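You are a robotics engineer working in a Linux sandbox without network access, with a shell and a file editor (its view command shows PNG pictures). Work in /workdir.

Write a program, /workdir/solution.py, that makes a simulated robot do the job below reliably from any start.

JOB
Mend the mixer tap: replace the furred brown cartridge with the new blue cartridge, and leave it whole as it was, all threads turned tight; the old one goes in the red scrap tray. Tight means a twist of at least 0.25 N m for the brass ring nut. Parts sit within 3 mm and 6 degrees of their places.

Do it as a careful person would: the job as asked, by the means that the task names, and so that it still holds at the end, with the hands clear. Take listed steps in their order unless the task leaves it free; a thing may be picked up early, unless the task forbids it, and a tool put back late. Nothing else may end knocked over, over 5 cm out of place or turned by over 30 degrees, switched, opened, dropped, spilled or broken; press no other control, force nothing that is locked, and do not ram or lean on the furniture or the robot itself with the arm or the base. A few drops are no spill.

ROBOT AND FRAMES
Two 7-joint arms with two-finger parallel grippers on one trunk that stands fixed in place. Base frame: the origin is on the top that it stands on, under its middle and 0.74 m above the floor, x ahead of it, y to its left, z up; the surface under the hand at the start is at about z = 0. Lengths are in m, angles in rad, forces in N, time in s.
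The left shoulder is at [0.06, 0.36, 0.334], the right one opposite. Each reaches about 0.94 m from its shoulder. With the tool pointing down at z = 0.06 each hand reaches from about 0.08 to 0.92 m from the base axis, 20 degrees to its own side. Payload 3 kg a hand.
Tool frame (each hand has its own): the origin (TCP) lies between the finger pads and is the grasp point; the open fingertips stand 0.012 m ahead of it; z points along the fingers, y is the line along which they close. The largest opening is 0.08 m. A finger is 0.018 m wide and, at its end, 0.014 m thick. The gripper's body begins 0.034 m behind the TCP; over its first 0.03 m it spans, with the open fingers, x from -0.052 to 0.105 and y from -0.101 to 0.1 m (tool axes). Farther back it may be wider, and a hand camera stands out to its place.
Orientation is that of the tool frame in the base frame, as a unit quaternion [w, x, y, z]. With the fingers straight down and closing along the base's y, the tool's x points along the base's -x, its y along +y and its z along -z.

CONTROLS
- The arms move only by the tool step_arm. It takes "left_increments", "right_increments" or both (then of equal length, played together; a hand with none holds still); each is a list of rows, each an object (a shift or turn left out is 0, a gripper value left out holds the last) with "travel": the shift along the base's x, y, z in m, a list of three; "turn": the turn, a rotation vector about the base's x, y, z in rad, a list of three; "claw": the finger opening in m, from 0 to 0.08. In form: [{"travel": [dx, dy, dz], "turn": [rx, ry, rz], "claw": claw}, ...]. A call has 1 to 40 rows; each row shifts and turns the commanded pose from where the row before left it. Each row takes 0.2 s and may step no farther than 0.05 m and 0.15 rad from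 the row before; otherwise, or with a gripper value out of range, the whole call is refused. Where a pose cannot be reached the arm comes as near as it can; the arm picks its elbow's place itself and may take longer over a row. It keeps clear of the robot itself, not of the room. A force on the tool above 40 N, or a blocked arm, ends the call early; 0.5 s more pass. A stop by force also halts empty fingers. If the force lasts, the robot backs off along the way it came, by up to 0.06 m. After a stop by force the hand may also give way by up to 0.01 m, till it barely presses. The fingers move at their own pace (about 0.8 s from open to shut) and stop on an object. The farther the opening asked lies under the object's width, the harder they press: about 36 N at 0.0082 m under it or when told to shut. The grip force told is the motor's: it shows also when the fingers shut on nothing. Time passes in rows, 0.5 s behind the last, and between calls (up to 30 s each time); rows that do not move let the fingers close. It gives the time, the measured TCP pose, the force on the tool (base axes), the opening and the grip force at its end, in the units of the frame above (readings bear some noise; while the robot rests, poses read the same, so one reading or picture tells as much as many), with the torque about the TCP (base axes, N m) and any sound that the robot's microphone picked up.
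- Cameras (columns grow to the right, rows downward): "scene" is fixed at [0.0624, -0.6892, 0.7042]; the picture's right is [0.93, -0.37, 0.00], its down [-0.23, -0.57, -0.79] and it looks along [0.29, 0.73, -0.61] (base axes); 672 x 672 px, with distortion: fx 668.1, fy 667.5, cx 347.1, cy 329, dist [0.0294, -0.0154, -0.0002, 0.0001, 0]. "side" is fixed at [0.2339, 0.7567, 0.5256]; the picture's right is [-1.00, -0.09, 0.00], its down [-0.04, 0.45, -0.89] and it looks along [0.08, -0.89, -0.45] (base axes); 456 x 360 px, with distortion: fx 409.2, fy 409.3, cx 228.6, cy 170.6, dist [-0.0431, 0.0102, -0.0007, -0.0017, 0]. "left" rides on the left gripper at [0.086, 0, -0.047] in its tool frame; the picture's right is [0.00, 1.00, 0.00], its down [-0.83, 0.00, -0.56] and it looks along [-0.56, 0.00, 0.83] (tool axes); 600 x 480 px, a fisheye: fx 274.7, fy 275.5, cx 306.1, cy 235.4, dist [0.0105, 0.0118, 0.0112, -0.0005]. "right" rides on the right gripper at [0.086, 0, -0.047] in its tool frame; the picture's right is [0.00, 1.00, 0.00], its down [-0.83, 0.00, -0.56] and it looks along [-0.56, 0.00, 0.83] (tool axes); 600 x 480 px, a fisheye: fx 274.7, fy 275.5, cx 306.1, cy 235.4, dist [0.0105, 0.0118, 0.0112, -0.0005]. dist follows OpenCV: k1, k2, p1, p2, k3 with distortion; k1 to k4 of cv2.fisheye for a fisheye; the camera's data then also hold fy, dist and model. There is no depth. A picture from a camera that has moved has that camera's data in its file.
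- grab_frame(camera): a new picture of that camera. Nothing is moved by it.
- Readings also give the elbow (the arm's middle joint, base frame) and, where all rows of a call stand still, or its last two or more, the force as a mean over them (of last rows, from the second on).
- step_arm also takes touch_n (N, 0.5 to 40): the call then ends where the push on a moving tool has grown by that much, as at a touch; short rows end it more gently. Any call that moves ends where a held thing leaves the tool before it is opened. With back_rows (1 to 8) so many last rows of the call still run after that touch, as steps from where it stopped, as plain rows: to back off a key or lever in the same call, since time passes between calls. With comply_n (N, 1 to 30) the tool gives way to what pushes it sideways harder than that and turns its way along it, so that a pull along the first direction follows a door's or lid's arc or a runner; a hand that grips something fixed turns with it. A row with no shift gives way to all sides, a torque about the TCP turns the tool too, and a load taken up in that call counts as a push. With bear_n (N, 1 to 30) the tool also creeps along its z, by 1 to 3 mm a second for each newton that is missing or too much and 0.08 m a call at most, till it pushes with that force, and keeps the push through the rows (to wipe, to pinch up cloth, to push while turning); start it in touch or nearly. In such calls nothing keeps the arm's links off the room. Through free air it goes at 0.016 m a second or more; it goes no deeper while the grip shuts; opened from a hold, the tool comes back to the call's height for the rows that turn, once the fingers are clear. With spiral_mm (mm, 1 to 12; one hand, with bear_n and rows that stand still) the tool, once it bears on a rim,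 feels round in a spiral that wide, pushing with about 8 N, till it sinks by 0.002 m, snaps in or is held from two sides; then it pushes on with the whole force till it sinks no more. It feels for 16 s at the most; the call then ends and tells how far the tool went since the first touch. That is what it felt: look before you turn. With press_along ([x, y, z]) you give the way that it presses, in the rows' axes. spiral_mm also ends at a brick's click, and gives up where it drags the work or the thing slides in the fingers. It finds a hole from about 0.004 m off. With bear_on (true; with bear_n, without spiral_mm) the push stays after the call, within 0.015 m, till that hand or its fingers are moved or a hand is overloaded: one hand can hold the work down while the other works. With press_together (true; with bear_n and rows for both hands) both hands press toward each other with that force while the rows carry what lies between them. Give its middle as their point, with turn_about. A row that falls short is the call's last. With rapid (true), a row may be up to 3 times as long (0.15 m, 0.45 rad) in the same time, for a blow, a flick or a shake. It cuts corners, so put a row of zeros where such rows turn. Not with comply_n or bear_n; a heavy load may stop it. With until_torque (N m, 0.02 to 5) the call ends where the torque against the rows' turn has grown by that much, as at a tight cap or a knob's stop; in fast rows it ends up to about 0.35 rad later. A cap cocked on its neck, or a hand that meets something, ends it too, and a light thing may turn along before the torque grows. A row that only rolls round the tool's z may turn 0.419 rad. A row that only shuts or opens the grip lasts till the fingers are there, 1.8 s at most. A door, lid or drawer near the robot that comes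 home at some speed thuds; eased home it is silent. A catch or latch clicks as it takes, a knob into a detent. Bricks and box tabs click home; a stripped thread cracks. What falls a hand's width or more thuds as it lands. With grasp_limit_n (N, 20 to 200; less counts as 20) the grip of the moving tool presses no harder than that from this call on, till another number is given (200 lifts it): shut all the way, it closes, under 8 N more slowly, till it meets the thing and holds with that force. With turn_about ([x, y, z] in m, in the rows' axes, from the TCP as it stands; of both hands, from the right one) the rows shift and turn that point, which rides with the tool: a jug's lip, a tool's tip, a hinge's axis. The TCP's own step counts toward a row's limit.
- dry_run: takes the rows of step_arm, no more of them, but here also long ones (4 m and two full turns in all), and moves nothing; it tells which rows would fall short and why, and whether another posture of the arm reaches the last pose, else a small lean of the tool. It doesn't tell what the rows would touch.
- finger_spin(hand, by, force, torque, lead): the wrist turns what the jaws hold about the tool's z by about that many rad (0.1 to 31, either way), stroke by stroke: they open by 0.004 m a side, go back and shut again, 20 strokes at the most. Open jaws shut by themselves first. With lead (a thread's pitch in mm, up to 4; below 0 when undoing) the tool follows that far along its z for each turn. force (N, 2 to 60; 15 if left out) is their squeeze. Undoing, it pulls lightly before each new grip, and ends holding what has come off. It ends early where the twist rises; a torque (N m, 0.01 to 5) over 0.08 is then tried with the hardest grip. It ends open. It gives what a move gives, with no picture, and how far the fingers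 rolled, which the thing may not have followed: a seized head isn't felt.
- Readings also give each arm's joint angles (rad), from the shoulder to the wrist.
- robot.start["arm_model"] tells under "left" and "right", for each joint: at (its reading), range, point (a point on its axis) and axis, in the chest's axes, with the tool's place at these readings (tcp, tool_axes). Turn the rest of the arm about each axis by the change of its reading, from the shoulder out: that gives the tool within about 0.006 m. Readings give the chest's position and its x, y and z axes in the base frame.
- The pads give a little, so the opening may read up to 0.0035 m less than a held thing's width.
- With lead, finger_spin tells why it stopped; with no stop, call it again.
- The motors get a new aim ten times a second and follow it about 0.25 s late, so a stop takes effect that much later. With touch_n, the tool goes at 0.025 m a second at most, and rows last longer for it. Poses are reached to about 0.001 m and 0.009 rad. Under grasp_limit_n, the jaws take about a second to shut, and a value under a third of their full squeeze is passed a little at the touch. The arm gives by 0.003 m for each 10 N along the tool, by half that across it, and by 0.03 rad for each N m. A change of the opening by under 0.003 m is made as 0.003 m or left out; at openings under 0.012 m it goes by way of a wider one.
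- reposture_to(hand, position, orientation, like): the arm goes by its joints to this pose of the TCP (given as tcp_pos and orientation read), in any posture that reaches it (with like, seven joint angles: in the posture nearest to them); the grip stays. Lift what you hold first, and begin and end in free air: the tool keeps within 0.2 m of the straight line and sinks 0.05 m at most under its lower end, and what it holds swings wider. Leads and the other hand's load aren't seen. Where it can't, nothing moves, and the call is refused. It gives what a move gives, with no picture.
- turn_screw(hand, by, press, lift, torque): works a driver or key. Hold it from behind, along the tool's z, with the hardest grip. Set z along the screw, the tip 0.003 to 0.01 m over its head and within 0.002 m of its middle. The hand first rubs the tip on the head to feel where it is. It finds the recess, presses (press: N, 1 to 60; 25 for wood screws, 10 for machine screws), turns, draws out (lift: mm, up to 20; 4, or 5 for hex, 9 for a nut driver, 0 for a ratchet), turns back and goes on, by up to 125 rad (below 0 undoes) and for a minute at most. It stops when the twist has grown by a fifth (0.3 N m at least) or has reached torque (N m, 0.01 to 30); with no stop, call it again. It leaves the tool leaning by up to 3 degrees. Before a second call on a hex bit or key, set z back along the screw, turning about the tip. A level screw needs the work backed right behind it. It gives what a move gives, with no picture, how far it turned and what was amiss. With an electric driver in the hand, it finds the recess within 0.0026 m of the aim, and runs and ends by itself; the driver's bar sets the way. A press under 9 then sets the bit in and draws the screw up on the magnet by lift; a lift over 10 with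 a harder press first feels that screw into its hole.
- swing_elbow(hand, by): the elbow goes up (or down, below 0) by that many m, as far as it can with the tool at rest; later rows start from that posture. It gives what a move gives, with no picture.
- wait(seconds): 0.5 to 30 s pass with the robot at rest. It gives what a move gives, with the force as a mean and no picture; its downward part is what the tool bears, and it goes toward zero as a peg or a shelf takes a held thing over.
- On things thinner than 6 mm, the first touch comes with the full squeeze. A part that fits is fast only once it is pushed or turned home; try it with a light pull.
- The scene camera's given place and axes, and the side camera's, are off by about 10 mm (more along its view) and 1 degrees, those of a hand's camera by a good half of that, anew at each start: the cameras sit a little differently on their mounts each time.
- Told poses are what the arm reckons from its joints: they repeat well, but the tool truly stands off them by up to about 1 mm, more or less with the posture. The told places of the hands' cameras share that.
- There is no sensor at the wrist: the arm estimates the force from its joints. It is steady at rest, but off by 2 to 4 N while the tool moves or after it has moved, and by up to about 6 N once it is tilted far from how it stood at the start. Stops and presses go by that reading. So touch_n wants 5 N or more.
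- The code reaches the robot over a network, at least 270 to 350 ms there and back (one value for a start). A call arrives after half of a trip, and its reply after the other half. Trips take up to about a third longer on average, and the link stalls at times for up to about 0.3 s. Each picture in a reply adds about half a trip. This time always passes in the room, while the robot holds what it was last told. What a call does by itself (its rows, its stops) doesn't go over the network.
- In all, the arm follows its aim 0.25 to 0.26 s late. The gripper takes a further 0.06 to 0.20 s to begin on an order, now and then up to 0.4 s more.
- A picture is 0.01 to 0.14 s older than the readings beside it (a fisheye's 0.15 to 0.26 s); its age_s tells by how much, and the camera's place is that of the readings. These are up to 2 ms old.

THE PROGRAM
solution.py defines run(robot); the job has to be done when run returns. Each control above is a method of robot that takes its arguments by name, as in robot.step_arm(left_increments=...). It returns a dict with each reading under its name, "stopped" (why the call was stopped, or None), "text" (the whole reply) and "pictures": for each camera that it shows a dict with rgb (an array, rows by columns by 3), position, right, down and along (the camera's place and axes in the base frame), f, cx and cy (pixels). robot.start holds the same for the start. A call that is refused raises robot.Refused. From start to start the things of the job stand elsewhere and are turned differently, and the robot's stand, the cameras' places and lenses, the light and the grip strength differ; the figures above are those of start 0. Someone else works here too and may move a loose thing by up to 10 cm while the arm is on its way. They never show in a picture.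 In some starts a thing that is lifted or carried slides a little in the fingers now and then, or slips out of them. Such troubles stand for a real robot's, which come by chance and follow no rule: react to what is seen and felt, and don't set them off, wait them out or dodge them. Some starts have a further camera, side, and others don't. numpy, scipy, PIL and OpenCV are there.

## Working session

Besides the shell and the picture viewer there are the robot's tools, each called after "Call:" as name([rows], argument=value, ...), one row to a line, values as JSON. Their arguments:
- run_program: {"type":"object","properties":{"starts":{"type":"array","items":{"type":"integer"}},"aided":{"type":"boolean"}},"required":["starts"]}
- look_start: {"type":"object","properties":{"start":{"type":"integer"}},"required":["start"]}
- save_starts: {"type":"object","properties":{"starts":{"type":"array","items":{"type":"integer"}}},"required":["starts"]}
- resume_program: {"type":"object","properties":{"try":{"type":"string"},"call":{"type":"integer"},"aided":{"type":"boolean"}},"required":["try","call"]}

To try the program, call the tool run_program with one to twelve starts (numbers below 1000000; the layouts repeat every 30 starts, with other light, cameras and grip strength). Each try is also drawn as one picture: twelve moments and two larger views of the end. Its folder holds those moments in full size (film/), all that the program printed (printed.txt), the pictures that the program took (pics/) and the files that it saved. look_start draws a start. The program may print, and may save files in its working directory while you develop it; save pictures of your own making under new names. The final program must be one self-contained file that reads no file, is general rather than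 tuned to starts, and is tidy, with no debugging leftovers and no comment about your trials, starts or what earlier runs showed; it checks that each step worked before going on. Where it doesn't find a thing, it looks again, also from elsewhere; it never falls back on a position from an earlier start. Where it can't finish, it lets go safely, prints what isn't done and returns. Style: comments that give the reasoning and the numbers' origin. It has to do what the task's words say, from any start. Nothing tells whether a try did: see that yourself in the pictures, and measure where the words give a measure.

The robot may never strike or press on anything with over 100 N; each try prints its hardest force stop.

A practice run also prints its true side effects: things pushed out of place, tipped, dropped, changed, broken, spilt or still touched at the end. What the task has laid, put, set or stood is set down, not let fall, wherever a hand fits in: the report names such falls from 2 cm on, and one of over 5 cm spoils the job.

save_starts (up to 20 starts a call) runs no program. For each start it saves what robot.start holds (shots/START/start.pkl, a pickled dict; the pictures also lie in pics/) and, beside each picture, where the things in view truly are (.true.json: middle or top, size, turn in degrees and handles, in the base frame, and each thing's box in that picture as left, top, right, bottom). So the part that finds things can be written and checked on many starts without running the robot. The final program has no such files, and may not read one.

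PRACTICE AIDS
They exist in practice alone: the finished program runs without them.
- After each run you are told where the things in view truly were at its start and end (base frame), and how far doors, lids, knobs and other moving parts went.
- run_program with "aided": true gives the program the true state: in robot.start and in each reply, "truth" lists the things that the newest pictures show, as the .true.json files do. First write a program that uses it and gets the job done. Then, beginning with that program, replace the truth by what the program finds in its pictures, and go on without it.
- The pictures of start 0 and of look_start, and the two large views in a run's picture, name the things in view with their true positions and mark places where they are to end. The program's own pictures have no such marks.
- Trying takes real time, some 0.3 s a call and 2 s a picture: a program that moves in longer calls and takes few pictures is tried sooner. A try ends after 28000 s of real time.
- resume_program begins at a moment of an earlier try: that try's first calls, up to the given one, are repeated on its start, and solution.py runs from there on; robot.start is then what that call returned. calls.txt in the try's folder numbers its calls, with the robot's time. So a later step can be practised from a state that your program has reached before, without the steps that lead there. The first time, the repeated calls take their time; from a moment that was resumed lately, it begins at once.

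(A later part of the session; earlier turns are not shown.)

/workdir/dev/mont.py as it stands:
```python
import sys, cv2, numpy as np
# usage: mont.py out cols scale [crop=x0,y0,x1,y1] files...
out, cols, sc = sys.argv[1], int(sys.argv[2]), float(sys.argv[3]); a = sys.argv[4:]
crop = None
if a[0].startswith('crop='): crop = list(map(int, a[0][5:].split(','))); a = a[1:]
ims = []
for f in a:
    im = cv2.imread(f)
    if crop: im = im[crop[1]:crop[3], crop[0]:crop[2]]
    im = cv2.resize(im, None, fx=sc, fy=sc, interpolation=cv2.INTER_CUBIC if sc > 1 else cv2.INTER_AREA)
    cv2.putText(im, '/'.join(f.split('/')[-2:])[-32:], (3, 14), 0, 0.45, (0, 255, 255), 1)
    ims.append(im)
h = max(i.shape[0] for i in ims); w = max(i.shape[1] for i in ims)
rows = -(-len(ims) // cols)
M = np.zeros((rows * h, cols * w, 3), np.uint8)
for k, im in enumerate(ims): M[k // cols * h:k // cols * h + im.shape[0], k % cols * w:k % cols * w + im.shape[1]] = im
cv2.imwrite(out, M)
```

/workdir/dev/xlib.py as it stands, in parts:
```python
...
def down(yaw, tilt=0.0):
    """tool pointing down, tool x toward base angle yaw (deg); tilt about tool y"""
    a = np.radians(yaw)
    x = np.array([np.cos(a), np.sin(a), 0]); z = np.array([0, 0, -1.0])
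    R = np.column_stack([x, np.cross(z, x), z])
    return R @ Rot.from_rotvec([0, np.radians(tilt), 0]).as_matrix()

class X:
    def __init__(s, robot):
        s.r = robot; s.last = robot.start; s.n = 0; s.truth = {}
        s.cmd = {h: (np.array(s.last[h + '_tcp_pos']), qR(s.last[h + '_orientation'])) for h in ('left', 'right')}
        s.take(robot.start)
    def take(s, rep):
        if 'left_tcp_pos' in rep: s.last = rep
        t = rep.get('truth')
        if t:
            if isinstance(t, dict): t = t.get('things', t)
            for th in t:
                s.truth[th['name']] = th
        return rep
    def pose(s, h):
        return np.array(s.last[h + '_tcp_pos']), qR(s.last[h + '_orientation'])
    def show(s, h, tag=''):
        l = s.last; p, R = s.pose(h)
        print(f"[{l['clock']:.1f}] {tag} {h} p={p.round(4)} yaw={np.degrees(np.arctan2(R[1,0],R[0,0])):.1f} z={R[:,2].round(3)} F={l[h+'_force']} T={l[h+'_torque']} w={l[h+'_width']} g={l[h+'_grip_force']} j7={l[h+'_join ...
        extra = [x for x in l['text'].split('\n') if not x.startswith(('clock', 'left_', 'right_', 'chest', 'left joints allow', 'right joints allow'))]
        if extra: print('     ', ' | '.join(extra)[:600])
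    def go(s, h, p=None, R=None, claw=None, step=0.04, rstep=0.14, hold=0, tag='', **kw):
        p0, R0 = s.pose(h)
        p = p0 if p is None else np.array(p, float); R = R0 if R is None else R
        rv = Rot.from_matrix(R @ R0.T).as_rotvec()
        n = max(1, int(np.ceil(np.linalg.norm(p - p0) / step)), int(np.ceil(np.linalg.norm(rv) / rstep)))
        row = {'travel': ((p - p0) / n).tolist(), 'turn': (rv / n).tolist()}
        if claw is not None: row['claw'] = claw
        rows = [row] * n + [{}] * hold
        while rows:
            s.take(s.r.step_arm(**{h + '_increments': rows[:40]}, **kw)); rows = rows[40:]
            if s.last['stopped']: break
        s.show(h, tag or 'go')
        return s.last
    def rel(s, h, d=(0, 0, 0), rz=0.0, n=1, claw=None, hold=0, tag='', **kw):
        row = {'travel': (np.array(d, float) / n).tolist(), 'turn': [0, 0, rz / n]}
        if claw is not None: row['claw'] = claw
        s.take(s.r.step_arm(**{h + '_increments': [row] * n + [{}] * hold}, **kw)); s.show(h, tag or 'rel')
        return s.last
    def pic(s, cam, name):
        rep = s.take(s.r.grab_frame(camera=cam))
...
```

View /tmp/a.png

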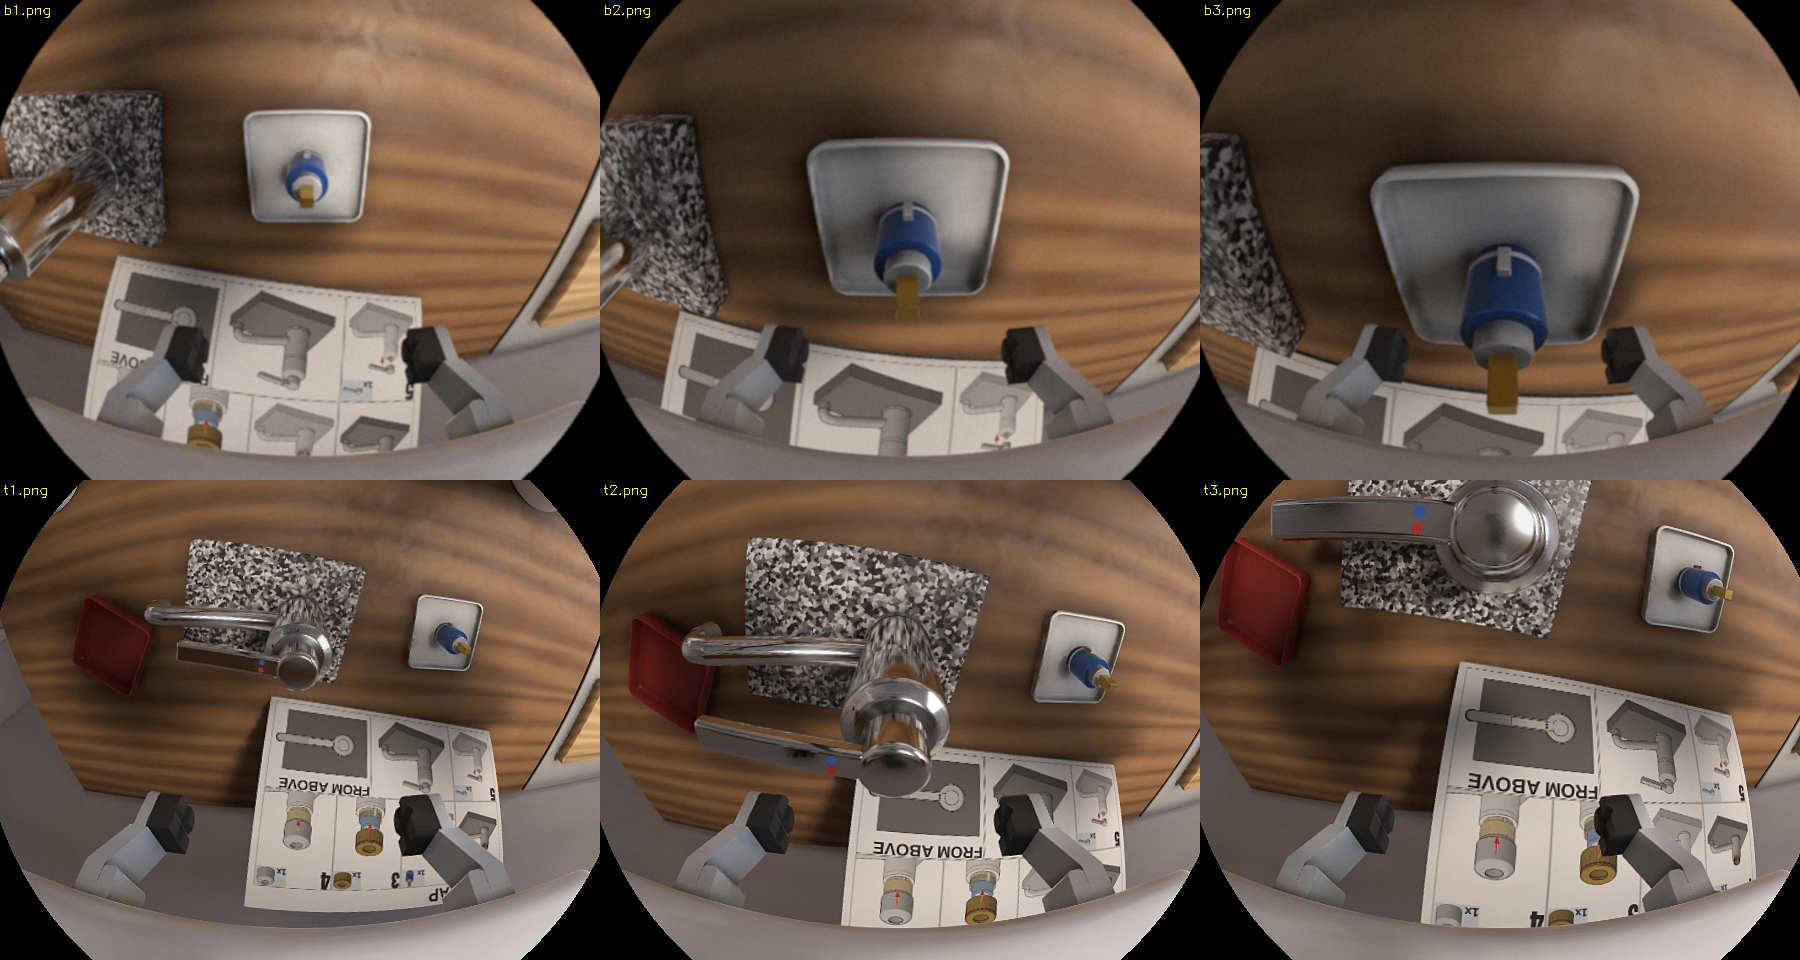

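```bash
cd /workdir/dev && python3 - <<'EOF'
s=open('xlib.py').read()
s=s.replace("""        p0, R0 = s.pose(h)
        p = p0 if""","""        p0, R0 = s.cmd[h] if s.usecmd else s.pose(h)
        p = p0 if""")
s=s.replace("s.n = 0;","s.n = 0; s.usecmd = True;")
s=s.replace("""        s.show(h, tag or 'go')""","""        s.cmd[h] = s.pose(h) if s.last['stopped'] or kw.get('bear_n') or kw.get('comply_n') else (p, R)
        s.show(h, tag or 'go'); print('        err', ((s.pose(h)[0]-p)*1000).round(1), Rot.from_matrix(s.pose(h)[1] @ R.T).as_rotvec().round(3))""")
s=s.replace("""s.show(h, tag or 'rel')""","""s.show(h, tag or 'rel')
        p, R = s.cmd[h]
        s.cmd[h] = s.pose(h) if s.last['stopped'] or kw.get('bear_n') or kw.get('comply_n') else (p + d, Rot.from_rotvec([0, 0, rz]).as_matrix() @ R)""")
s+='''    def tr(s, *names):
        for n in names:
            t = s.truth.get(n)
            print('   TRUTH', n, t and {k: v for k, v in t.items() if k not in ('name', 'box')})
    def call(s, h, name, **kw):
        s.take(getattr(s.r, name)(**kw)); s.show(h, name); s.cmd[h] = s.pose(h)
        return s.last
'''
open('xlib.py','w').write(s)
EOF
cat > e2.py <<'EOF'
def run(robot):
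    x = X(robot); h = 'right'
    d = np.array(x.truth['chrome dome']['centre']); yaw = x.truth['chrome dome']['yaw']
    x.go(h, [d[0], d[1], 0.26], down(yaw)); x.pic(h, 'l0')
    x.go(h, [d[0], d[1], 0.184], down(yaw), claw=0.05); x.pic(h, 'l1')
    x.rel(h, claw=0.0, hold=2, tag='grip'); x.pic(h, 'l2')
    for i in range(8):
        x.rel(h, [0, 0, 0.003], hold=2, tag='pull')
    x.go(h, [d[0], d[1], 0.26], down(yaw), hold=2); x.pic(h, 'l3'); x.pic('scene', 'l3s')
    x.tr(*x.truth)
    x.go(h, [0.2, -0.16, 0.26], down(yaw))
    x.go(h, [0.2, -0.16, 0.04], down(yaw))
    x.go(h, [0.2, -0.16, 0.0], down(yaw), touch_n=6, tag='setdown'); x.pic(h, 'l4')
    x.rel(h, claw=0.06, hold=2)
    x.go(h, [0.2, -0.16, 0.1], down(yaw)); x.pic(h, 'l5'); x.tr('chrome lever')
    x.go(h, [0.2, -0.16, 0.26], down(yaw), claw=0.08)
    x.go(h, [d[0], d[1], 0.26], down(yaw)); x.pic(h, 'd0')
    x.go(h, [d[0], d[1], 0.2], down(yaw)); x.pic(h, 'd1')
    x.go(h, [d[0], d[1], 0.15], down(yaw)); x.pic(h, 'd2')
    x.rel(h, claw=0.0, hold=2, tag='grip'); x.pic(h, 'd3')
    for i in range(5):
        x.rel(h, [0, 0, 0.002], hold=2, tag='pull')
    x.pic(h, 'd4'); x.tr(*x.truth)
EOF
cat xlib.py e2.py > ../solution.py
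```

```text
(no output)
```

Call:
run_program(starts=[3], aided=true)

```text
start 3: the program ran to its end; ended at 51 s after 39 calls; force stops 0; side effects: none; picture: runs/005_start3/film.png
truly, at the start (base frame, m): spare mixer tap middle [0.32, -0.04, 0.069], turned -102.0 degrees; blue cartridge middle [0.346, 0.225, 0.039], turned -90.0 degrees; chrome dome middle [0.331, 0.013, 0.143], turned -102.0 degrees; chrome lever middle [0.323, -0.024, 0.18], turned -102.0 degrees; tap scrap top [0.358, -0.288, 0.004], turned -125.0 degrees; mixer tap leaflet middle [0.589, 0.159, 0.133], turned -100.0 degrees; red scrap tray middle [0.358, -0.288, 0.013], turned -125.0 degrees; white spares tray middle [0.348, 0.225, 0.007], turned -90.0 degrees
truly, at the end (base frame, m): spare mixer tap middle [0.32, -0.04, 0.069], turned -102.0 degrees; blue cartridge middle [0.346, 0.225, 0.039], turned -90.0 degrees; brass ring nut middle [0.331, 0.013, 0.142], turned -102.0 degrees; chrome dome middle [0.331, 0.013, 0.143], turned -102.0 degrees; chrome lever middle [0.172, -0.272, 0.013], turned -43.0 degrees; furred brown cartridge middle [0.329, 0.013, 0.147], turned -102.0 degrees; tap scrap top [0.358, -0.288, 0.004], turned -125.0 degrees; mixer tap leaflet middle [0.589, 0.159, 0.133], turned -100.0 degrees; white spares tray middle [0.348, 0.225, 0.007], turned -90.0 degrees
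ight p=[0.3326 0.0153 0.3352] yaw=-102.0 z=[-0.002 -0.007 -1.   ] F=[1.0, -0.8, 0.6] T=[0.01, 0.14, -0.02] w=0.08 g=0.1 j7=-1.093 stop=None
        err [  1.6   2.3 185.2] [-0.007  0.002 -0.   ]
[42.3] grip right p=[0.3325 0.0153 0.3354] yaw=-102.0 z=[-0.002 -0.007 -1.   ] F=[1.0, -0.8, 0.4] T=[0.02, 0.13, -0.04] w=0.0 g=28.5 j7=-1.093 stop=None
[44.3] pull right p=[0.3324 0.0155 0.3371] yaw=-102.0 z=[-0.002 -0.007 -1.   ] F=[1.4, -1.2, 0.2] T=[0.11, 0.27, -0.14] w=0.0 g=28.6 j7=-1.091 stop=None
[45.7] pull right p=[0.3328 0.0155 0.3394] yaw=-102.0 z=[-0.002 -0.007 -1.   ] F=[1.4, -0.4, 0.0] T=[0.11, 0.28, -0.12] w=0.0 g=28.3 j7=-1.091 stop=None
[47.2] pull right p=[0.3323 0.0155 0.3414] yaw=-102.0 z=[-0.002 -0.007 -1.   ] F=[0.5, -1.3, -0.2] T=[0.2, 0.16, -0.18] w=0.0 g=28.5 j7=-1.089 stop=None
[48.6] pull right p=[0.3325 0.0154 0.3439] yaw=-102.0 z=[-0.002 -0.007 -1.   ] F=[1.3, -1.2, 0.3] T=[0.12, 0.14, -0.22] w=0.0 g=28.6 j7=-1.087 stop=None
[50.1] pull right p=[0.3328 0.0153 0.3454] yaw=-102.0 z=[-0.002 -0.007 -1.   ] F=[1.4, -0.3, 0.2] T=[-0.01, 0.16, -0.33] w=0.0 g=29.1 j7=-1.087 stop=None
   TRUTH spare mixer tap {'centre': [0.32, -0.04, 0.069], 'size': [0.239, 0.16, 0.138], 'yaw': -102.0, 'tilt': 0, 'foot_top_z': [0.0, 0.138]}
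   TRUTH blue cartridge {'centre': [0.346, 0.225, 0.039], 'size': [0.035, 0.038, 0.07], 'yaw': -90.0, 'tilt': 0, 'foot_top_z': [0.004, 0.074]}
   TRUTH chrome dome {'centre': [0.331, 0.013, 0.143], 'size': [0.056, 0.056, 0.046], 'yaw': -102.0, 'tilt': 0, 'foot_top_z': [0.12, 0.166]}
   TRUTH chrome lever {'centre': [0.172, -0.272, 0.013], 'size': [0.108, 0.032, 0.024], 'yaw': -43.0, 'tilt': 90, 'foot_top_z': [-0.008, 0.033]}
   TRUTH tap scrap {'top': [0.358, -0.288, 0.004], 'size': [0.124, 0.124], 'yaw': -125.0}
   TRUTH mixer tap leaflet {'centre': [0.589, 0.159, 0.133], 'size': [0.42, 0.193, 0.265], 'yaw': -100.0, 'tilt': 0, 'foot_top_z': [0.0, 0.265]}
   TRUTH red scrap tray {'centre': [0.358, -0.288, 0.013], 'size': [0.13, 0.13, 0.025], 'yaw': -125.0, 'tilt': 0, 'foot_top_z': [0.0, 0.025]}
   TRUTH white spares tray {'centre': [0.348, 0.225, 0.007], 'size': [0.11, 0.11, 0.013], 'yaw': -90.0, 'tilt': 0, 'foot_top_z': [0.0, 0.013]}
   TRUTH brass ring nut {'centre': [0.331, 0.013, 0.142], 'size': [0.05, 0.05, 0.028], 'yaw': -102.0, 'tilt': 0, 'foot_top_z': [0.128, 0.156]}
   TRUTH furred brown cartridge {'centre': [0.329, 0.013, 0.147], 'size': [0.035, 0.038, 0.07], 'yaw': -102.0, 'tilt': 0, 'foot_top_z': [0.112, 0.182]}
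```

```bash
cd /workdir/runs/005_start3; head -c 6500 printed.txt | grep -v TRUTH | cut -c1-220; python3 ../../dev/mont.py /tmp/a.png 3 1 l0.png l1.png l3.png l4.png l5.png d0.png
```

```text
[2.7] go right p=[0.3304 0.0134 0.2599] yaw=-101.8 z=[ 0.004 -0.005 -1.   ] F=[0.1, 0.6, -0.1] T=[0.04, -0.13, 0.08] w=0.08 g=0.1 j7=-0.482 stop=None
        err [-0.6  0.4 -0.1] [-0.005 -0.004  0.004]
[4.6] go right p=[0.3305 0.0136 0.1843] yaw=-101.9 z=[ 0.003 -0.003 -1.   ] F=[-0.3, 0.4, 1.6] T=[0.03, 0.04, -0.15] w=0.05 g=0.1 j7=-0.419 stop=None
        err [-0.5  0.6  0.3] [-0.003 -0.003  0.001]
[6.8] grip right p=[0.3306 0.0135 0.1841] yaw=-101.9 z=[ 0.003 -0.    -1.   ] F=[-0.3, 0.7, 1.0] T=[0.04, 0.02, -0.04] w=0.0315 g=40.2 j7=-0.421 stop=None
      heard: pop
[8.7] pull right p=[0.3306 0.0134 0.1869] yaw=-101.9 z=[ 0.003 -0.    -1.   ] F=[0.4, -0.1, -1.2] T=[0.04, 0.0, -0.16] w=0.0315 g=40.0 j7=-0.422 stop=None
[10.2] pull right p=[0.3308 0.0133 0.1895] yaw=-101.9 z=[ 0.003 -0.    -1.   ] F=[0.8, 0.8, -0.1] T=[-0.11, 0.24, -0.21] w=0.0315 g=40.1 j7=-0.426 stop=None
[11.6] pull right p=[0.3306 0.0135 0.1925] yaw=-101.9 z=[ 0.003 -0.    -1.   ] F=[1.8, 1.2, 0.0] T=[-0.16, 0.35, -0.26] w=0.0315 g=39.8 j7=-0.429 stop=None
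[13.1] pull right p=[0.3304 0.0132 0.1958] yaw=-101.9 z=[ 0.003 -0.    -1.   ] F=[1.8, 0.5, 0.7] T=[0.02, 0.19, -0.24] w=0.0315 g=40.2 j7=-0.433 stop=None
[14.5] pull right p=[0.3305 0.0131 0.1991] yaw=-101.9 z=[ 0.003 -0.    -1.   ] F=[1.1, 0.2, -0.2] T=[-0.02, 0.08, -0.19] w=0.0315 g=39.6 j7=-0.436 stop=None
[15.9] pull right p=[0.3303 0.0132 0.2019] yaw=-101.9 z=[ 0.003 -0.    -1.   ] F=[1.0, -1.2, -0.7] T=[0.08, 0.11, -0.17] w=0.0315 g=40.1 j7=-0.44 stop=None
[17.4] pull right p=[0.3304 0.0129 0.2053] yaw=-101.9 z=[ 0.003 -0.    -1.   ] F=[0.7, -0.3, -0.9] T=[-0.08, 0.15, -0.2] w=0.0315 g=40.0 j7=-0.443 stop=None
[18.8] pull right p=[0.3302 0.0129 0.208 ] yaw=-101.9 z=[ 0.003 -0.    -1.   ] F=[0.9, -0.9, -1.1] T=[0.06, 0.11, -0.3] w=0.0315 g=40.0 j7=-0.447 stop=None
[20.5] go right p=[0.3303 0.0128 0.2601] yaw=-101.9 z=[ 0.003 -0.    -1.   ] F=[-0.7, -1.9, -1.8] T=[0.27, 0.07, -0.08] w=0.0315 g=39.5 j7=-0.482 stop=None
        err [-0.7 -0.2  0.1] [-0.    -0.003  0.001]
[24.6] go right p=[ 0.2001 -0.1594  0.2604] yaw=-102.0 z=[ 0.003 -0.    -1.   ] F=[1.1, -3.1, -0.4] T=[0.41, 0.09, -0.05] w=0.0315 g=40.2 j7=-0.845 stop=None
        err [0.1 0.6 0.4] [-0.    -0.003 -0.   ]
[26.1] go right p=[ 0.2013 -0.1587  0.1951] yaw=-102.0 z=[ 0.003 -0.    -1.   ] F=[2.1, -1.8, -1.2] T=[0.3, 0.28, -0.12] w=0.0315 g=39.4 j7=-1.288 stop=None
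      right hand out of reach, approached as far as the arm can: row 2 (row 2: joint 2, 4 at its end (1 is at the shoulder); short by 0.008 m and 0.0 rad)
        err [  1.3   1.3 155.1] [-0.    -0.003 -0.   ]
[28.1] setdown right p=[ 0.2023 -0.1572  0.1854] yaw=-102.0 z=[-0.003 -0.005 -1.   ] F=[1.1, -0.4, -1.6] T=[0.13, 0.11, 0.08] w=0.0315 g=40.2 j7=-1.29 stop=None
      right hand out of reach, approached as far as the arm can: row 1 (row 1: joint 2, 4 at its end (1 is at the shoulder); short by 0.031 m and 0.0 rad)
        err [  2.3   2.8 185.4] [-0.005  0.003 -0.   ]
[30.4] rel right p=[ 0.2016 -0.1564  0.1856] yaw=-102.0 z=[-0.003 -0.005 -1.   ] F=[1.1, -0.6, -1.3] T=[0.19, 0.12, 0.05] w=0.0604 g=0.2 j7=-1.286 stop=None
      heard: thud
[31.9] go right p=[ 0.2018 -0.1571  0.2857] yaw=-102.0 z=[-0.002 -0.004 -1.   ] F=[0.5, 0.1, -0.1] T=[0.14, -0.08, -0.1] w=0.0604 g=0.2 j7=-1.206 stop=None
        err [  1.8   2.9 185.7] [-0.004  0.002 -0.   ]
[34.0] go right p=[ 0.2021 -0.158   0.4459] yaw=-102.0 z=[-0.001 -0.006 -1.   ] F=[1.9, -0.5, 0.3] T=[0.17, 0.33, -0.18] w=0.08 g=0.1 j7=-1.208 stop=None
        err [  2.1   2.  185.9] [-0.006  0.001 -0.   ]
[36.1] go right p=[0.3322 0.0166 0.4455] yaw=-102.0 z=[-0.005 -0.009 -1.   ] F=[0.5, -1.8, 0.0] T=[0.0, 0.09, -0.04] w=0.08 g=0.2 j7=-1.04 stop=None
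        err [  1.2   3.6 185.5] [-0.009  0.005 -0.   ]
[37.8] go right p=[0.3322 0.0152 0.3853] yaw=-102.0 z=[-0.005 -0.007 -1.   ] F=[-0.8, -0.6, 1.6] T=[0.2, -0.12, 0.0] w=0.08 g=0.0 j7=-1.072 stop=None
        err [  1.2   2.2 185.3] [-0.007  0.005 -0.   ]
[39.6] go right p=[0.3326 0.0153 0.3352] yaw=-102.0 z=[-0.002 -0.007 -1.   ] F=[1.0, -0.8, 0.6] T=[0.01, 0.14, -0.02] w=0.08 g=0.1 j7=-1.093 stop=None
        err [  1.6   2.3 185.2] [-0.007  0.002 -0.   ]
[42.3] grip right p=[0.3325 0.0153 0.3354] yaw=-102.0 z=[-0.002 -0.007 -1.   ] F=[1.0, -0.8, 0.4] T=[0.02, 0.13, -0.04] w=0.0 g=28.5 j7=-1.093 stop=None
[44.3] pull right p=[0.3324 0.0155 0.3371] yaw=-102.0 z=[-0.002 -0.007 -1.   ] F=[1.4, -1.2, 0.2] T=[0.11, 0.27, -0.14] w=0.0 g=28.6 j7=-1.091 stop=None
[45.7] pull right p=[0.3328 0.0155 0.3394] yaw=-102.0 z=[-0.002 -0.007 -1.   ] F=[1.4, -0.4, 0.0] T=[0.11, 0.28, -0.12] w=0.0 g=28.3 j7=-1.091 stop=None
[47.2] pull right p=[0.3323 0.0155 0.3414] yaw=-102.0 z=[-0.002 -0.007 -1.   ] F=[0.5, -1.3, -0.2] T=[0.2, 0.16, -0.18] w=0.0 g=28.5 j7=-1.089 stop=None
[48.6] pull right p=[0.3325 0.0154 0.3439] yaw=-102.0 z=[-0.002 -0.007 -1.   ] F=[1.3, -1.2, 0.3] T=[0.12, 0.14, -0.22] w=0.0 g=28.6 j7=-1.087 stop=None
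[50.1] pull right
```

View /tmp/a.png

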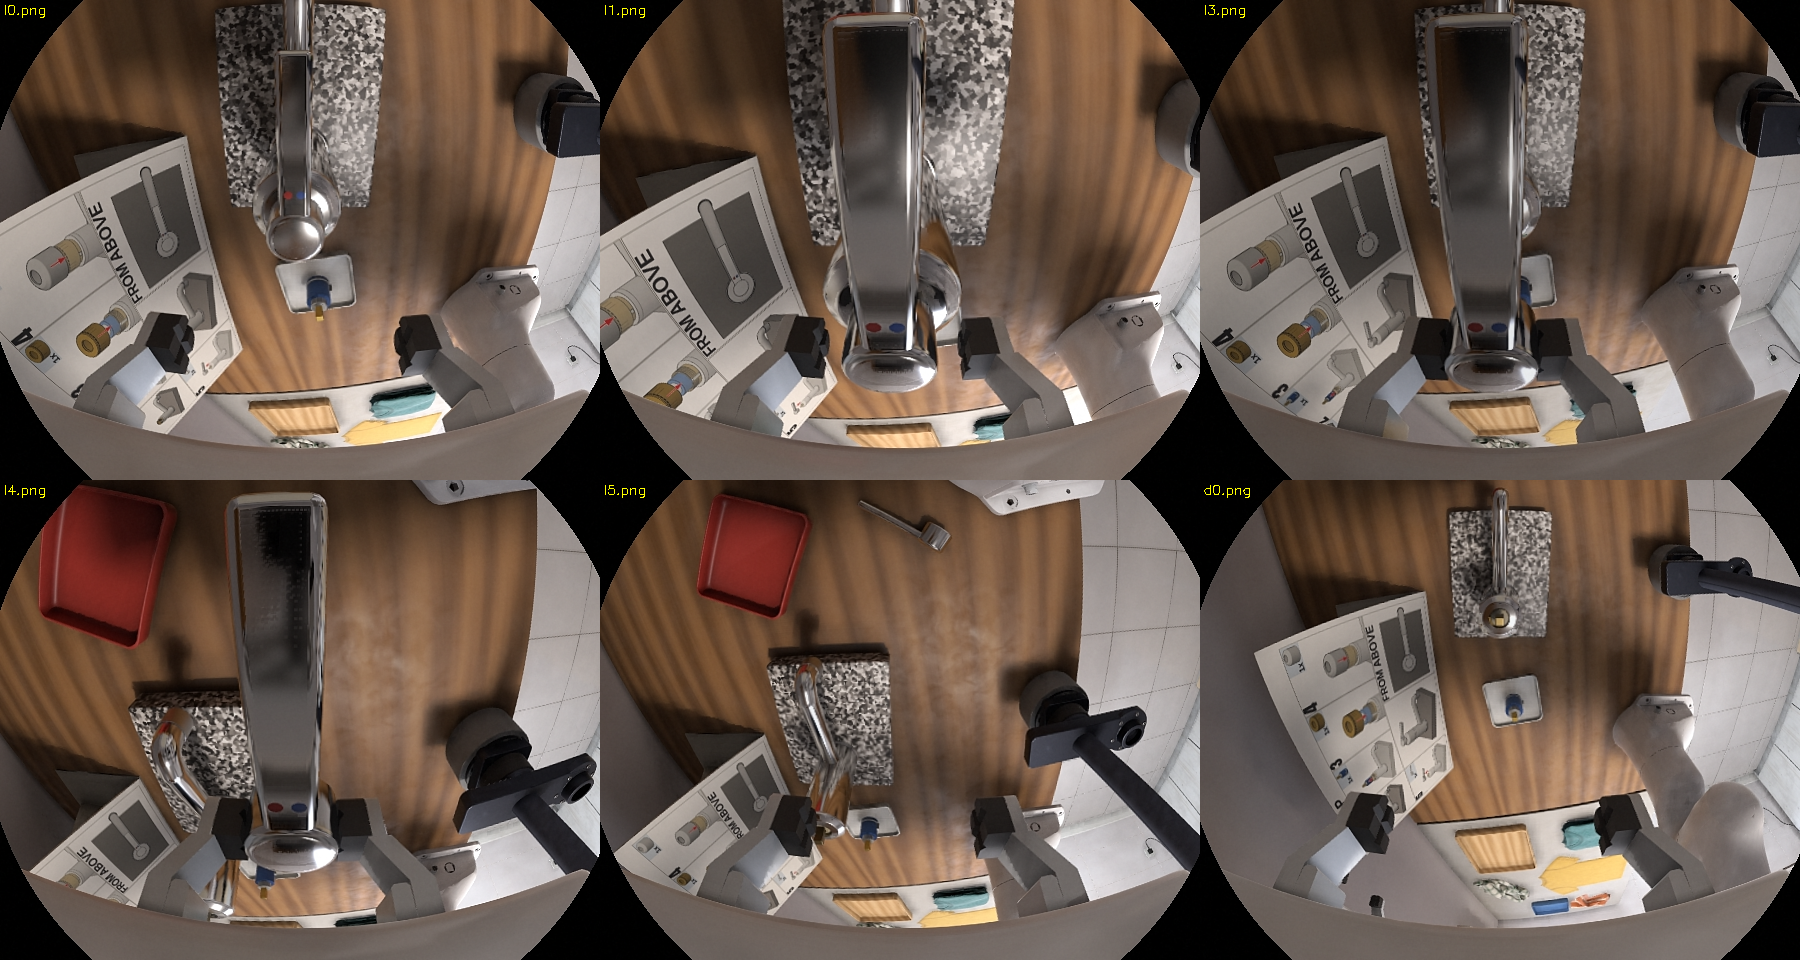

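```bash
cd /workdir/dev && python3 - <<'EOF'
s=open('xlib.py').read()
s=s.replace("""; print('        err', ((s.pose(h)[0]-p)*1000).round(1), Rot.from_matrix(s.pose(h)[1] @ R.T).as_rotvec().round(3))""","""
        if 'out of reach' in s.last['text']: raise RuntimeError('reach')""")
open('xlib.py','w').write(s)
EOF
cat > e2.py <<'EOF'
def run(robot):
    x = X(robot); h = 'right'
    d = np.array(x.truth['chrome dome']['centre']); yaw = x.truth['chrome dome']['yaw']
    R = down(yaw)
    x.go(h, [d[0], d[1], 0.26], R)
    x.go(h, [d[0], d[1], 0.184], R, claw=0.05)
    x.rel(h, claw=0.0, hold=2, tag='grip', grasp_limit_n=20)
    x.rel(h, [0, 0, 0.002], hold=2, tag='pull')
    x.rel(h, [0, 0, 0.002], hold=2, tag='pull')
    x.rel(h, [0, 0, 0.002], hold=2, tag='pull')
    x.go(h, [d[0], d[1], 0.26], R, hold=2)
    P = np.array([0.5, -0.17, 0])
    x.go(h, P + [0, 0, 0.26], R)
    x.go(h, P + [0, 0, 0.03], R)
    x.go(h, P + [0, 0, 0.0], R, touch_n=6, tag='setdown'); x.pic(h, 'l4')
    x.rel(h, claw=0.06, hold=2)
    x.go(h, P + [0, 0, 0.1], R); x.pic(h, 'l5'); x.tr('chrome lever')
    x.go(h, P + [0, 0, 0.26], R, claw=0.08)
    R = down(200)
    x.go(h, [d[0], d[1], 0.26], R); x.pic(h, 'd0')
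    x.go(h, [d[0], d[1], 0.2], R); x.pic(h, 'd1')
    x.go(h, [d[0], d[1], 0.146], R); x.pic(h, 'd2')
    x.rel(h, claw=0.0, hold=2, tag='grip', grasp_limit_n=200); x.pic(h, 'd3')
    for i in range(5):
        x.rel(h, [0, 0, 0.002], hold=2, tag='pull')
        if x.last['right_force'][2] < -12: break
    x.pic(h, 'd4'); x.tr('chrome dome', 'spare mixer tap')
EOF
cat xlib.py e2.py > ../solution.py
```

```text
(no output)
```

Call:
run_program(starts=[3], aided=true)

```text
start 3: the program ran to its end; ended at 41 s after 29 calls; force stops 0; side effects: tap dome is still touched; picture: runs/006_start3/film.png
truly, at the start (base frame, m): spare mixer tap middle [0.32, -0.04, 0.069], turned -102.0 degrees; blue cartridge middle [0.346, 0.225, 0.039], turned -90.0 degrees; chrome dome middle [0.331, 0.013, 0.143], turned -102.0 degrees; chrome lever middle [0.323, -0.024, 0.18], turned -102.0 degrees; tap scrap top [0.358, -0.288, 0.004], turned -125.0 degrees; mixer tap leaflet middle [0.589, 0.159, 0.133], turned -100.0 degrees; red scrap tray middle [0.358, -0.288, 0.013], turned -125.0 degrees; white spares tray middle [0.348, 0.225, 0.007], turned -90.0 degrees
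truly, at the end (base frame, m): spare mixer tap middle [0.32, -0.04, 0.069], turned -102.0 degrees; blue cartridge middle [0.346, 0.225, 0.039], turned -90.0 degrees; chrome dome middle [0.33, 0.013, 0.151], turned -102.0 degrees; chrome lever middle [0.492, -0.209, 0.008], turned -101.0 degrees; furred brown cartridge middle [0.329, 0.013, 0.147], turned -102.0 degrees; tap scrap top [0.358, -0.288, 0.004], turned -125.0 degrees; white spares tray middle [0.348, 0.225, 0.007], turned -90.0 degrees; mixer tap leaflet middle [0.589, 0.159, 0.133], turned -100.0 degrees; red scrap tray middle [0.358, -0.288, 0.013], turned -125.0 degrees
 row's line, as far along as the tool got
      stopped in row 1 (right hand): the force on the tool changed by as much as was asked; the commanded pose now lies on the row's line, as far along as the tool got
[20.8] rel right p=[ 0.4994 -0.1696  0.0167] yaw=-102.1 z=[ 0.     0.003 -1.   ] F=[1.4, -2.8, -0.9] T=[0.34, 0.16, -0.03] w=0.0597 g=0.0 j7=-0.885 stop=None
[22.2] go right p=[ 0.4994 -0.1701  0.0998] yaw=-102.2 z=[-0.003  0.    -1.   ] F=[0.5, -1.4, -1.2] T=[0.18, 0.12, -0.16] w=0.0597 g=0.0 j7=-0.911 stop=None
   TRUTH chrome lever {'centre': [0.492, -0.209, 0.008], 'size': [0.108, 0.032, 0.024], 'yaw': -101.0, 'tilt': 11, 'foot_top_z': [-0.014, 0.03]}
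[24.4] go right p=[ 0.5004 -0.1698  0.2608] yaw=-102.1 z=[-0.003  0.    -1.   ] F=[0.9, -1.3, -0.8] T=[0.09, 0.08, -0.27] w=0.0796 g=0.0 j7=-0.965 stop=None
[26.8] go right p=[0.3312 0.0139 0.2603] yaw=-160.4 z=[ 0.003 -0.006 -1.   ] F=[0.5, -2.3, 0.8] T=[0.34, -0.01, 0.04] w=0.0796 g=0.2 j7=0.517 stop=None
[28.6] go right p=[0.3315 0.0135 0.2004] yaw=-160.1 z=[-0.002 -0.002 -1.   ] F=[1.3, -1.4, 0.4] T=[0.17, 0.33, -0.19] w=0.0796 g=0.1 j7=0.565 stop=None
[30.4] go right p=[0.3315 0.0138 0.1478] yaw=-160.1 z=[ 0.    -0.002 -1.   ] F=[0.2, -4.3, 5.9] T=[0.17, -0.04, -0.02] w=0.0796 g=0.0 j7=0.661 stop=None
[32.7] grip right p=[0.3316 0.0136 0.1478] yaw=-160.2 z=[ 0.002  0.002 -1.   ] F=[1.6, -1.7, 6.3] T=[0.27, 0.01, 0.1] w=0.056 g=39.8 j7=0.658 stop=None
      heard: pop
[34.7] pull right p=[0.3311 0.0132 0.1478] yaw=-160.2 z=[-0.     0.002 -1.   ] F=[0.7, -2.5, 1.3] T=[0.33, 0.15, 0.18] w=0.056 g=39.6 j7=0.656 stop=None
[36.1] pull right p=[0.3314 0.0131 0.1502] yaw=-160.2 z=[ 0.  0. -1.] F=[1.3, -2.8, 0.4] T=[0.31, 0.2, -0.01] w=0.056 g=40.0 j7=0.651 stop=None
[37.6] pull right p=[0.3313 0.0132 0.1523] yaw=-160.1 z=[-0.     0.002 -1.   ] F=[0.2, -1.7, -0.5] T=[0.17, -0.06, -0.06] w=0.056 g=40.0 j7=0.648 stop=None
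[39.0] pull right p=[0.3313 0.0132 0.154 ] yaw=-160.2 z=[-0.     0.002 -1.   ] F=[0.6, -1.2, -0.5] T=[0.12, -0.2, -0.35] w=0.056 g=39.8 j7=0.642 stop=None
[40.5] pull right p=[0.3312 0.0132 0.1558] yaw=-160.2 z=[-0.     0.002 -1.   ] F=[-0.5, -0.8, -0.3] T=[0.2, -0.11, -0.29] w=0.056 g=39.8 j7=0.639 stop=None
   TRUTH chrome dome {'centre': [0.33, 0.013, 0.151], 'size': [0.056, 0.056, 0.046], 'yaw': -102.0, 'tilt': 0, 'foot_top_z': [0.128, 0.174]}
   TRUTH spare mixer tap {'centre': [0.32, -0.04, 0.069], 'size': [0.239, 0.16, 0.138], 'yaw': -102.0, 'tilt': 0, 'foot_top_z': [0.0, 0.138]}
```

```bash
cd /workdir/runs/006_start3; head -n 14 printed.txt | cut -c1-200; python3 ../../dev/mont.py /tmp/a.png 3 1 l4.png l5.png d0.png d1.png d2.png d4.png
```

```text
[2.7] go right p=[0.3304 0.0131 0.2604] yaw=-102.0 z=[ 0.001 -0.002 -1.   ] F=[-0.5, 0.3, -0.1] T=[0.04, -0.17, -0.01] w=0.08 g=0.1 j7=-0.482 stop=None
[4.0] go right p=[0.33   0.0134 0.1848] yaw=-102.1 z=[ 0.     0.003 -1.   ] F=[0.4, -0.7, 0.2] T=[0.12, 0.11, 0.02] w=0.05 g=0.0 j7=-0.424 stop=None
[6.4] grip right p=[0.3306 0.013  0.1847] yaw=-102.2 z=[ 0.     0.003 -1.   ] F=[0.8, -0.9, -0.2] T=[0.02, 0.09, 0.01] w=0.0317 g=19.5 j7=-0.426 stop=None
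      heard: pop
[7.8] pull right p=[0.3308 0.0133 0.1862] yaw=-102.1 z=[-0.001  0.004 -1.   ] F=[1.2, 0.3, -0.3] T=[-0.08, 0.09, -0.1] w=0.0317 g=19.0 j7=-0.429 stop=None
[9.3] pull right p=[0.3305 0.0132 0.188 ] yaw=-102.2 z=[ 0.     0.003 -1.   ] F=[1.2, 0.8, -1.4] T=[-0.19, 0.05, -0.15] w=0.0317 g=19.4 j7=-0.429 stop=None
[10.7] pull right p=[0.3309 0.0131 0.1898] yaw=-102.2 z=[ 0.     0.003 -1.   ] F=[1.0, 0.8, -1.5] T=[-0.12, 0.08, -0.16] w=0.0317 g=19.5 j7=-0.431 stop=None
[12.4] go right p=[0.3303 0.0135 0.2605] yaw=-102.2 z=[ 0.     0.003 -1.   ] F=[0.0, 0.3, -1.4] T=[-0.05, 0.03, -0.26] w=0.0317 g=19.3 j7=-0.483 stop=None
[14.6] go right p=[ 0.4991 -0.1703  0.2598] yaw=-102.2 z=[ 0.     0.003 -1.   ] F=[-0.1, -0.1, -1.4] T=[0.1, 0.07, 0.05] w=0.0317 g=19.5 j7=-0.963 stop=None
[16.7] go right p=[ 0.4987 -0.1695  0.0301] yaw=-102.1 z=[ 0.     0.003 -1.   ] F=[0.4, -2.2, -0.6] T=[0.37, -0.05, 0.04] w=0.0315 g=19.3 j7=-0.89 stop=None
[18.4] setdown right p=[ 0.4994 -0.1696  0.0168] yaw=-102.1 z=[ 0.     0.003 -1.   ] F=[1.2, -2.8, -1.4] T=[0.37, 0.16, -0.01] w=0.0317 g=19.0 j7=-0.887 stop=stopped in row 1 (right hand): the force o
      stopped in row 1 (right hand): the force on the tool changed by as much as was asked; the commanded pose now lies on the row's line, as far along as the tool got
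[20.8] rel right p=[ 0.4994 -0.1696  0.0167] yaw=-102.1 z=[ 0.     0.003 -1.   ] F=[1.4, -2.8, -0.9] T=[0.34, 0.16, -0.03] w=0.0597 g=0.0 j7=-0.885 stop=None
[22.2] go right p=[ 0.4994 -0.1701  0.0998] yaw=-102.2 z=[-0.003  0.    -1.   ] F=[0.5, -1.4, -1.2] T=[0.18, 0.12, -0.16] w=0.0597 g=0.0 j7=-0.911 stop=None
```

View /tmp/a.png

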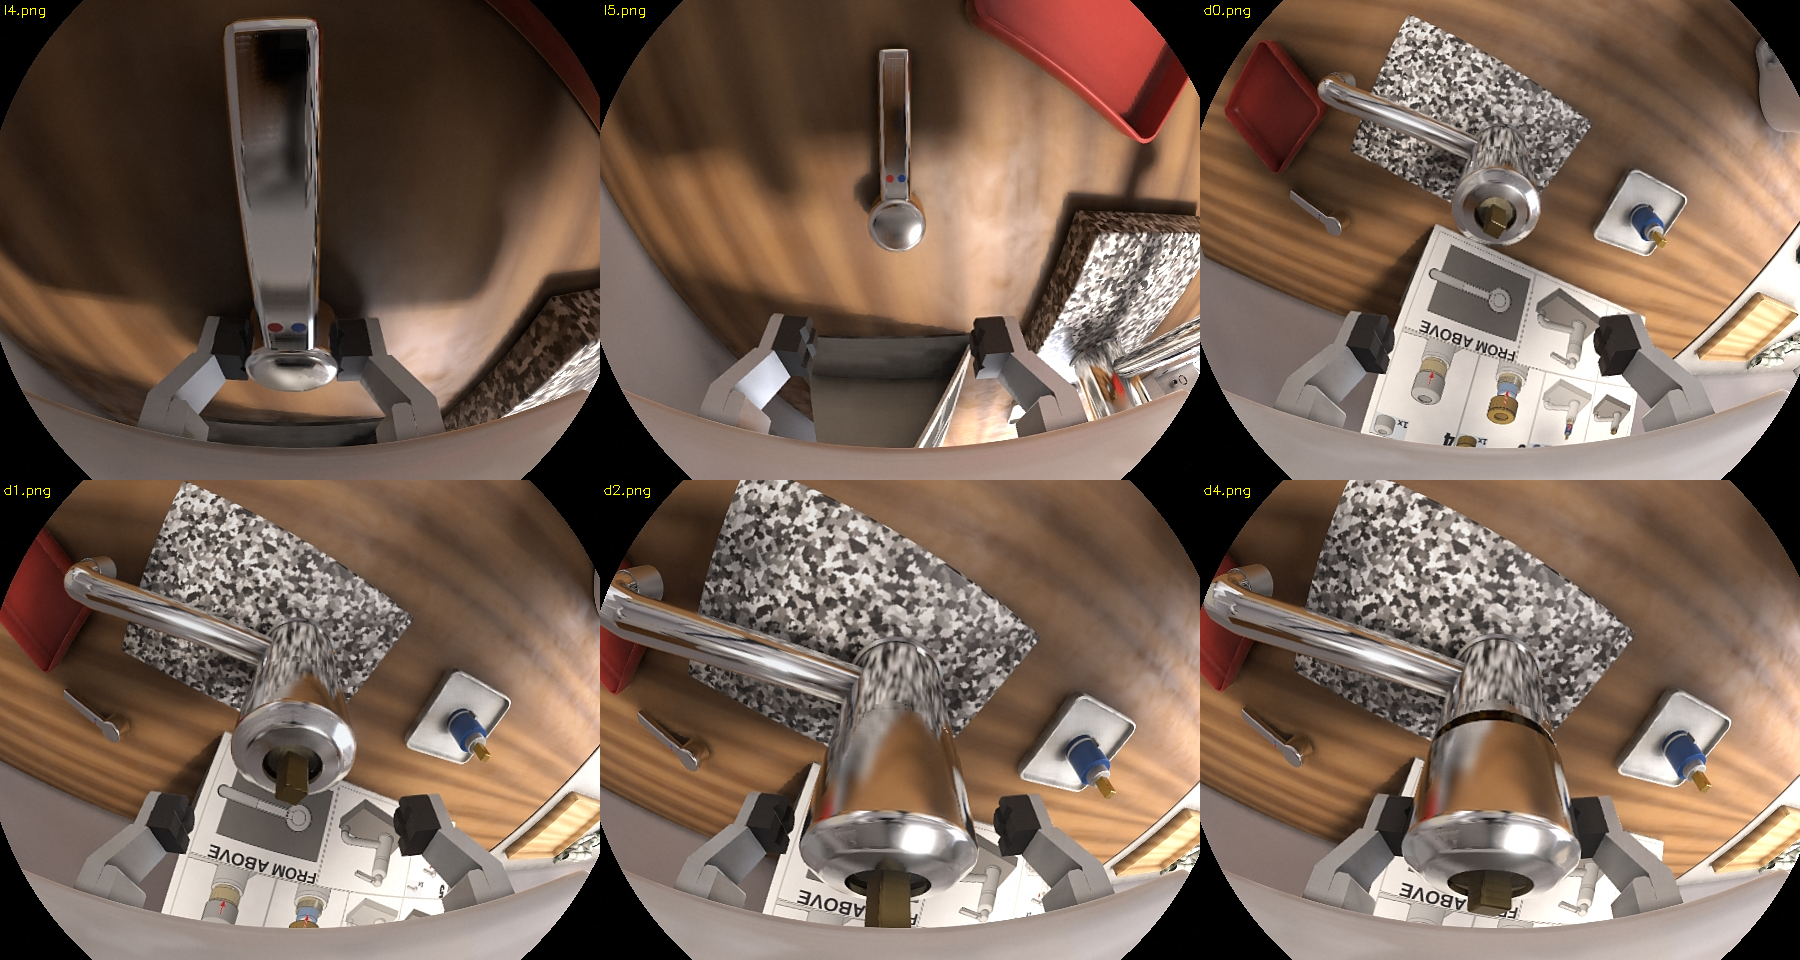

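```bash
cd /workdir/dev && cat > e3.py <<'EOF'
def run(robot):
    x = X(robot); h = 'right'
    d = np.array([0.331, 0.013, 0]); yaw = -102
    R = down(200)
    x.go(h, d + [0, 0, 0.23], R); x.pic(h, 'd5')
    x.go(h, d + [0, 0, 0.26], R)
    P = np.array([0.52, -0.36, 0])
    x.go(h, P + [0, 0, 0.26], R)
    x.go(h, P + [0, 0, 0.04], R)
    x.go(h, P + [0, 0, 0.0], R, touch_n=6, tag='setdown'); x.pic(h, 'd6')
    x.rel(h, claw=0.08, hold=2)
    x.go(h, P + [0, 0, 0.1], R); x.pic(h, 'd7'); x.tr('chrome dome')
    x.go(h, P + [0, 0, 0.26], R, claw=0.08)
    x.go(h, d + [0, 0, 0.26], R); x.pic(h, 'n0')
    x.go(h, d + [0, 0, 0.2], R); x.pic(h, 'n1')
    x.go(h, d + [0, 0, 0.151], R, claw=0.065); x.pic(h, 'n2')
    x.rel(h, claw=0.0, hold=2, tag='grip', grasp_limit_n=200); x.pic(h, 'n3')
    for i in range(6):
        x.rel(h, rz=0.05, hold=2, tag='turn')
    for i in range(6):
        x.rel(h, rz=0.4, n=4, hold=2, tag='turn')
    x.pic(h, 'n4'); x.tr('brass ring nut', 'spare mixer tap')
EOF
cat xlib.py e3.py > ../solution.py
```

```text
(no output)
```

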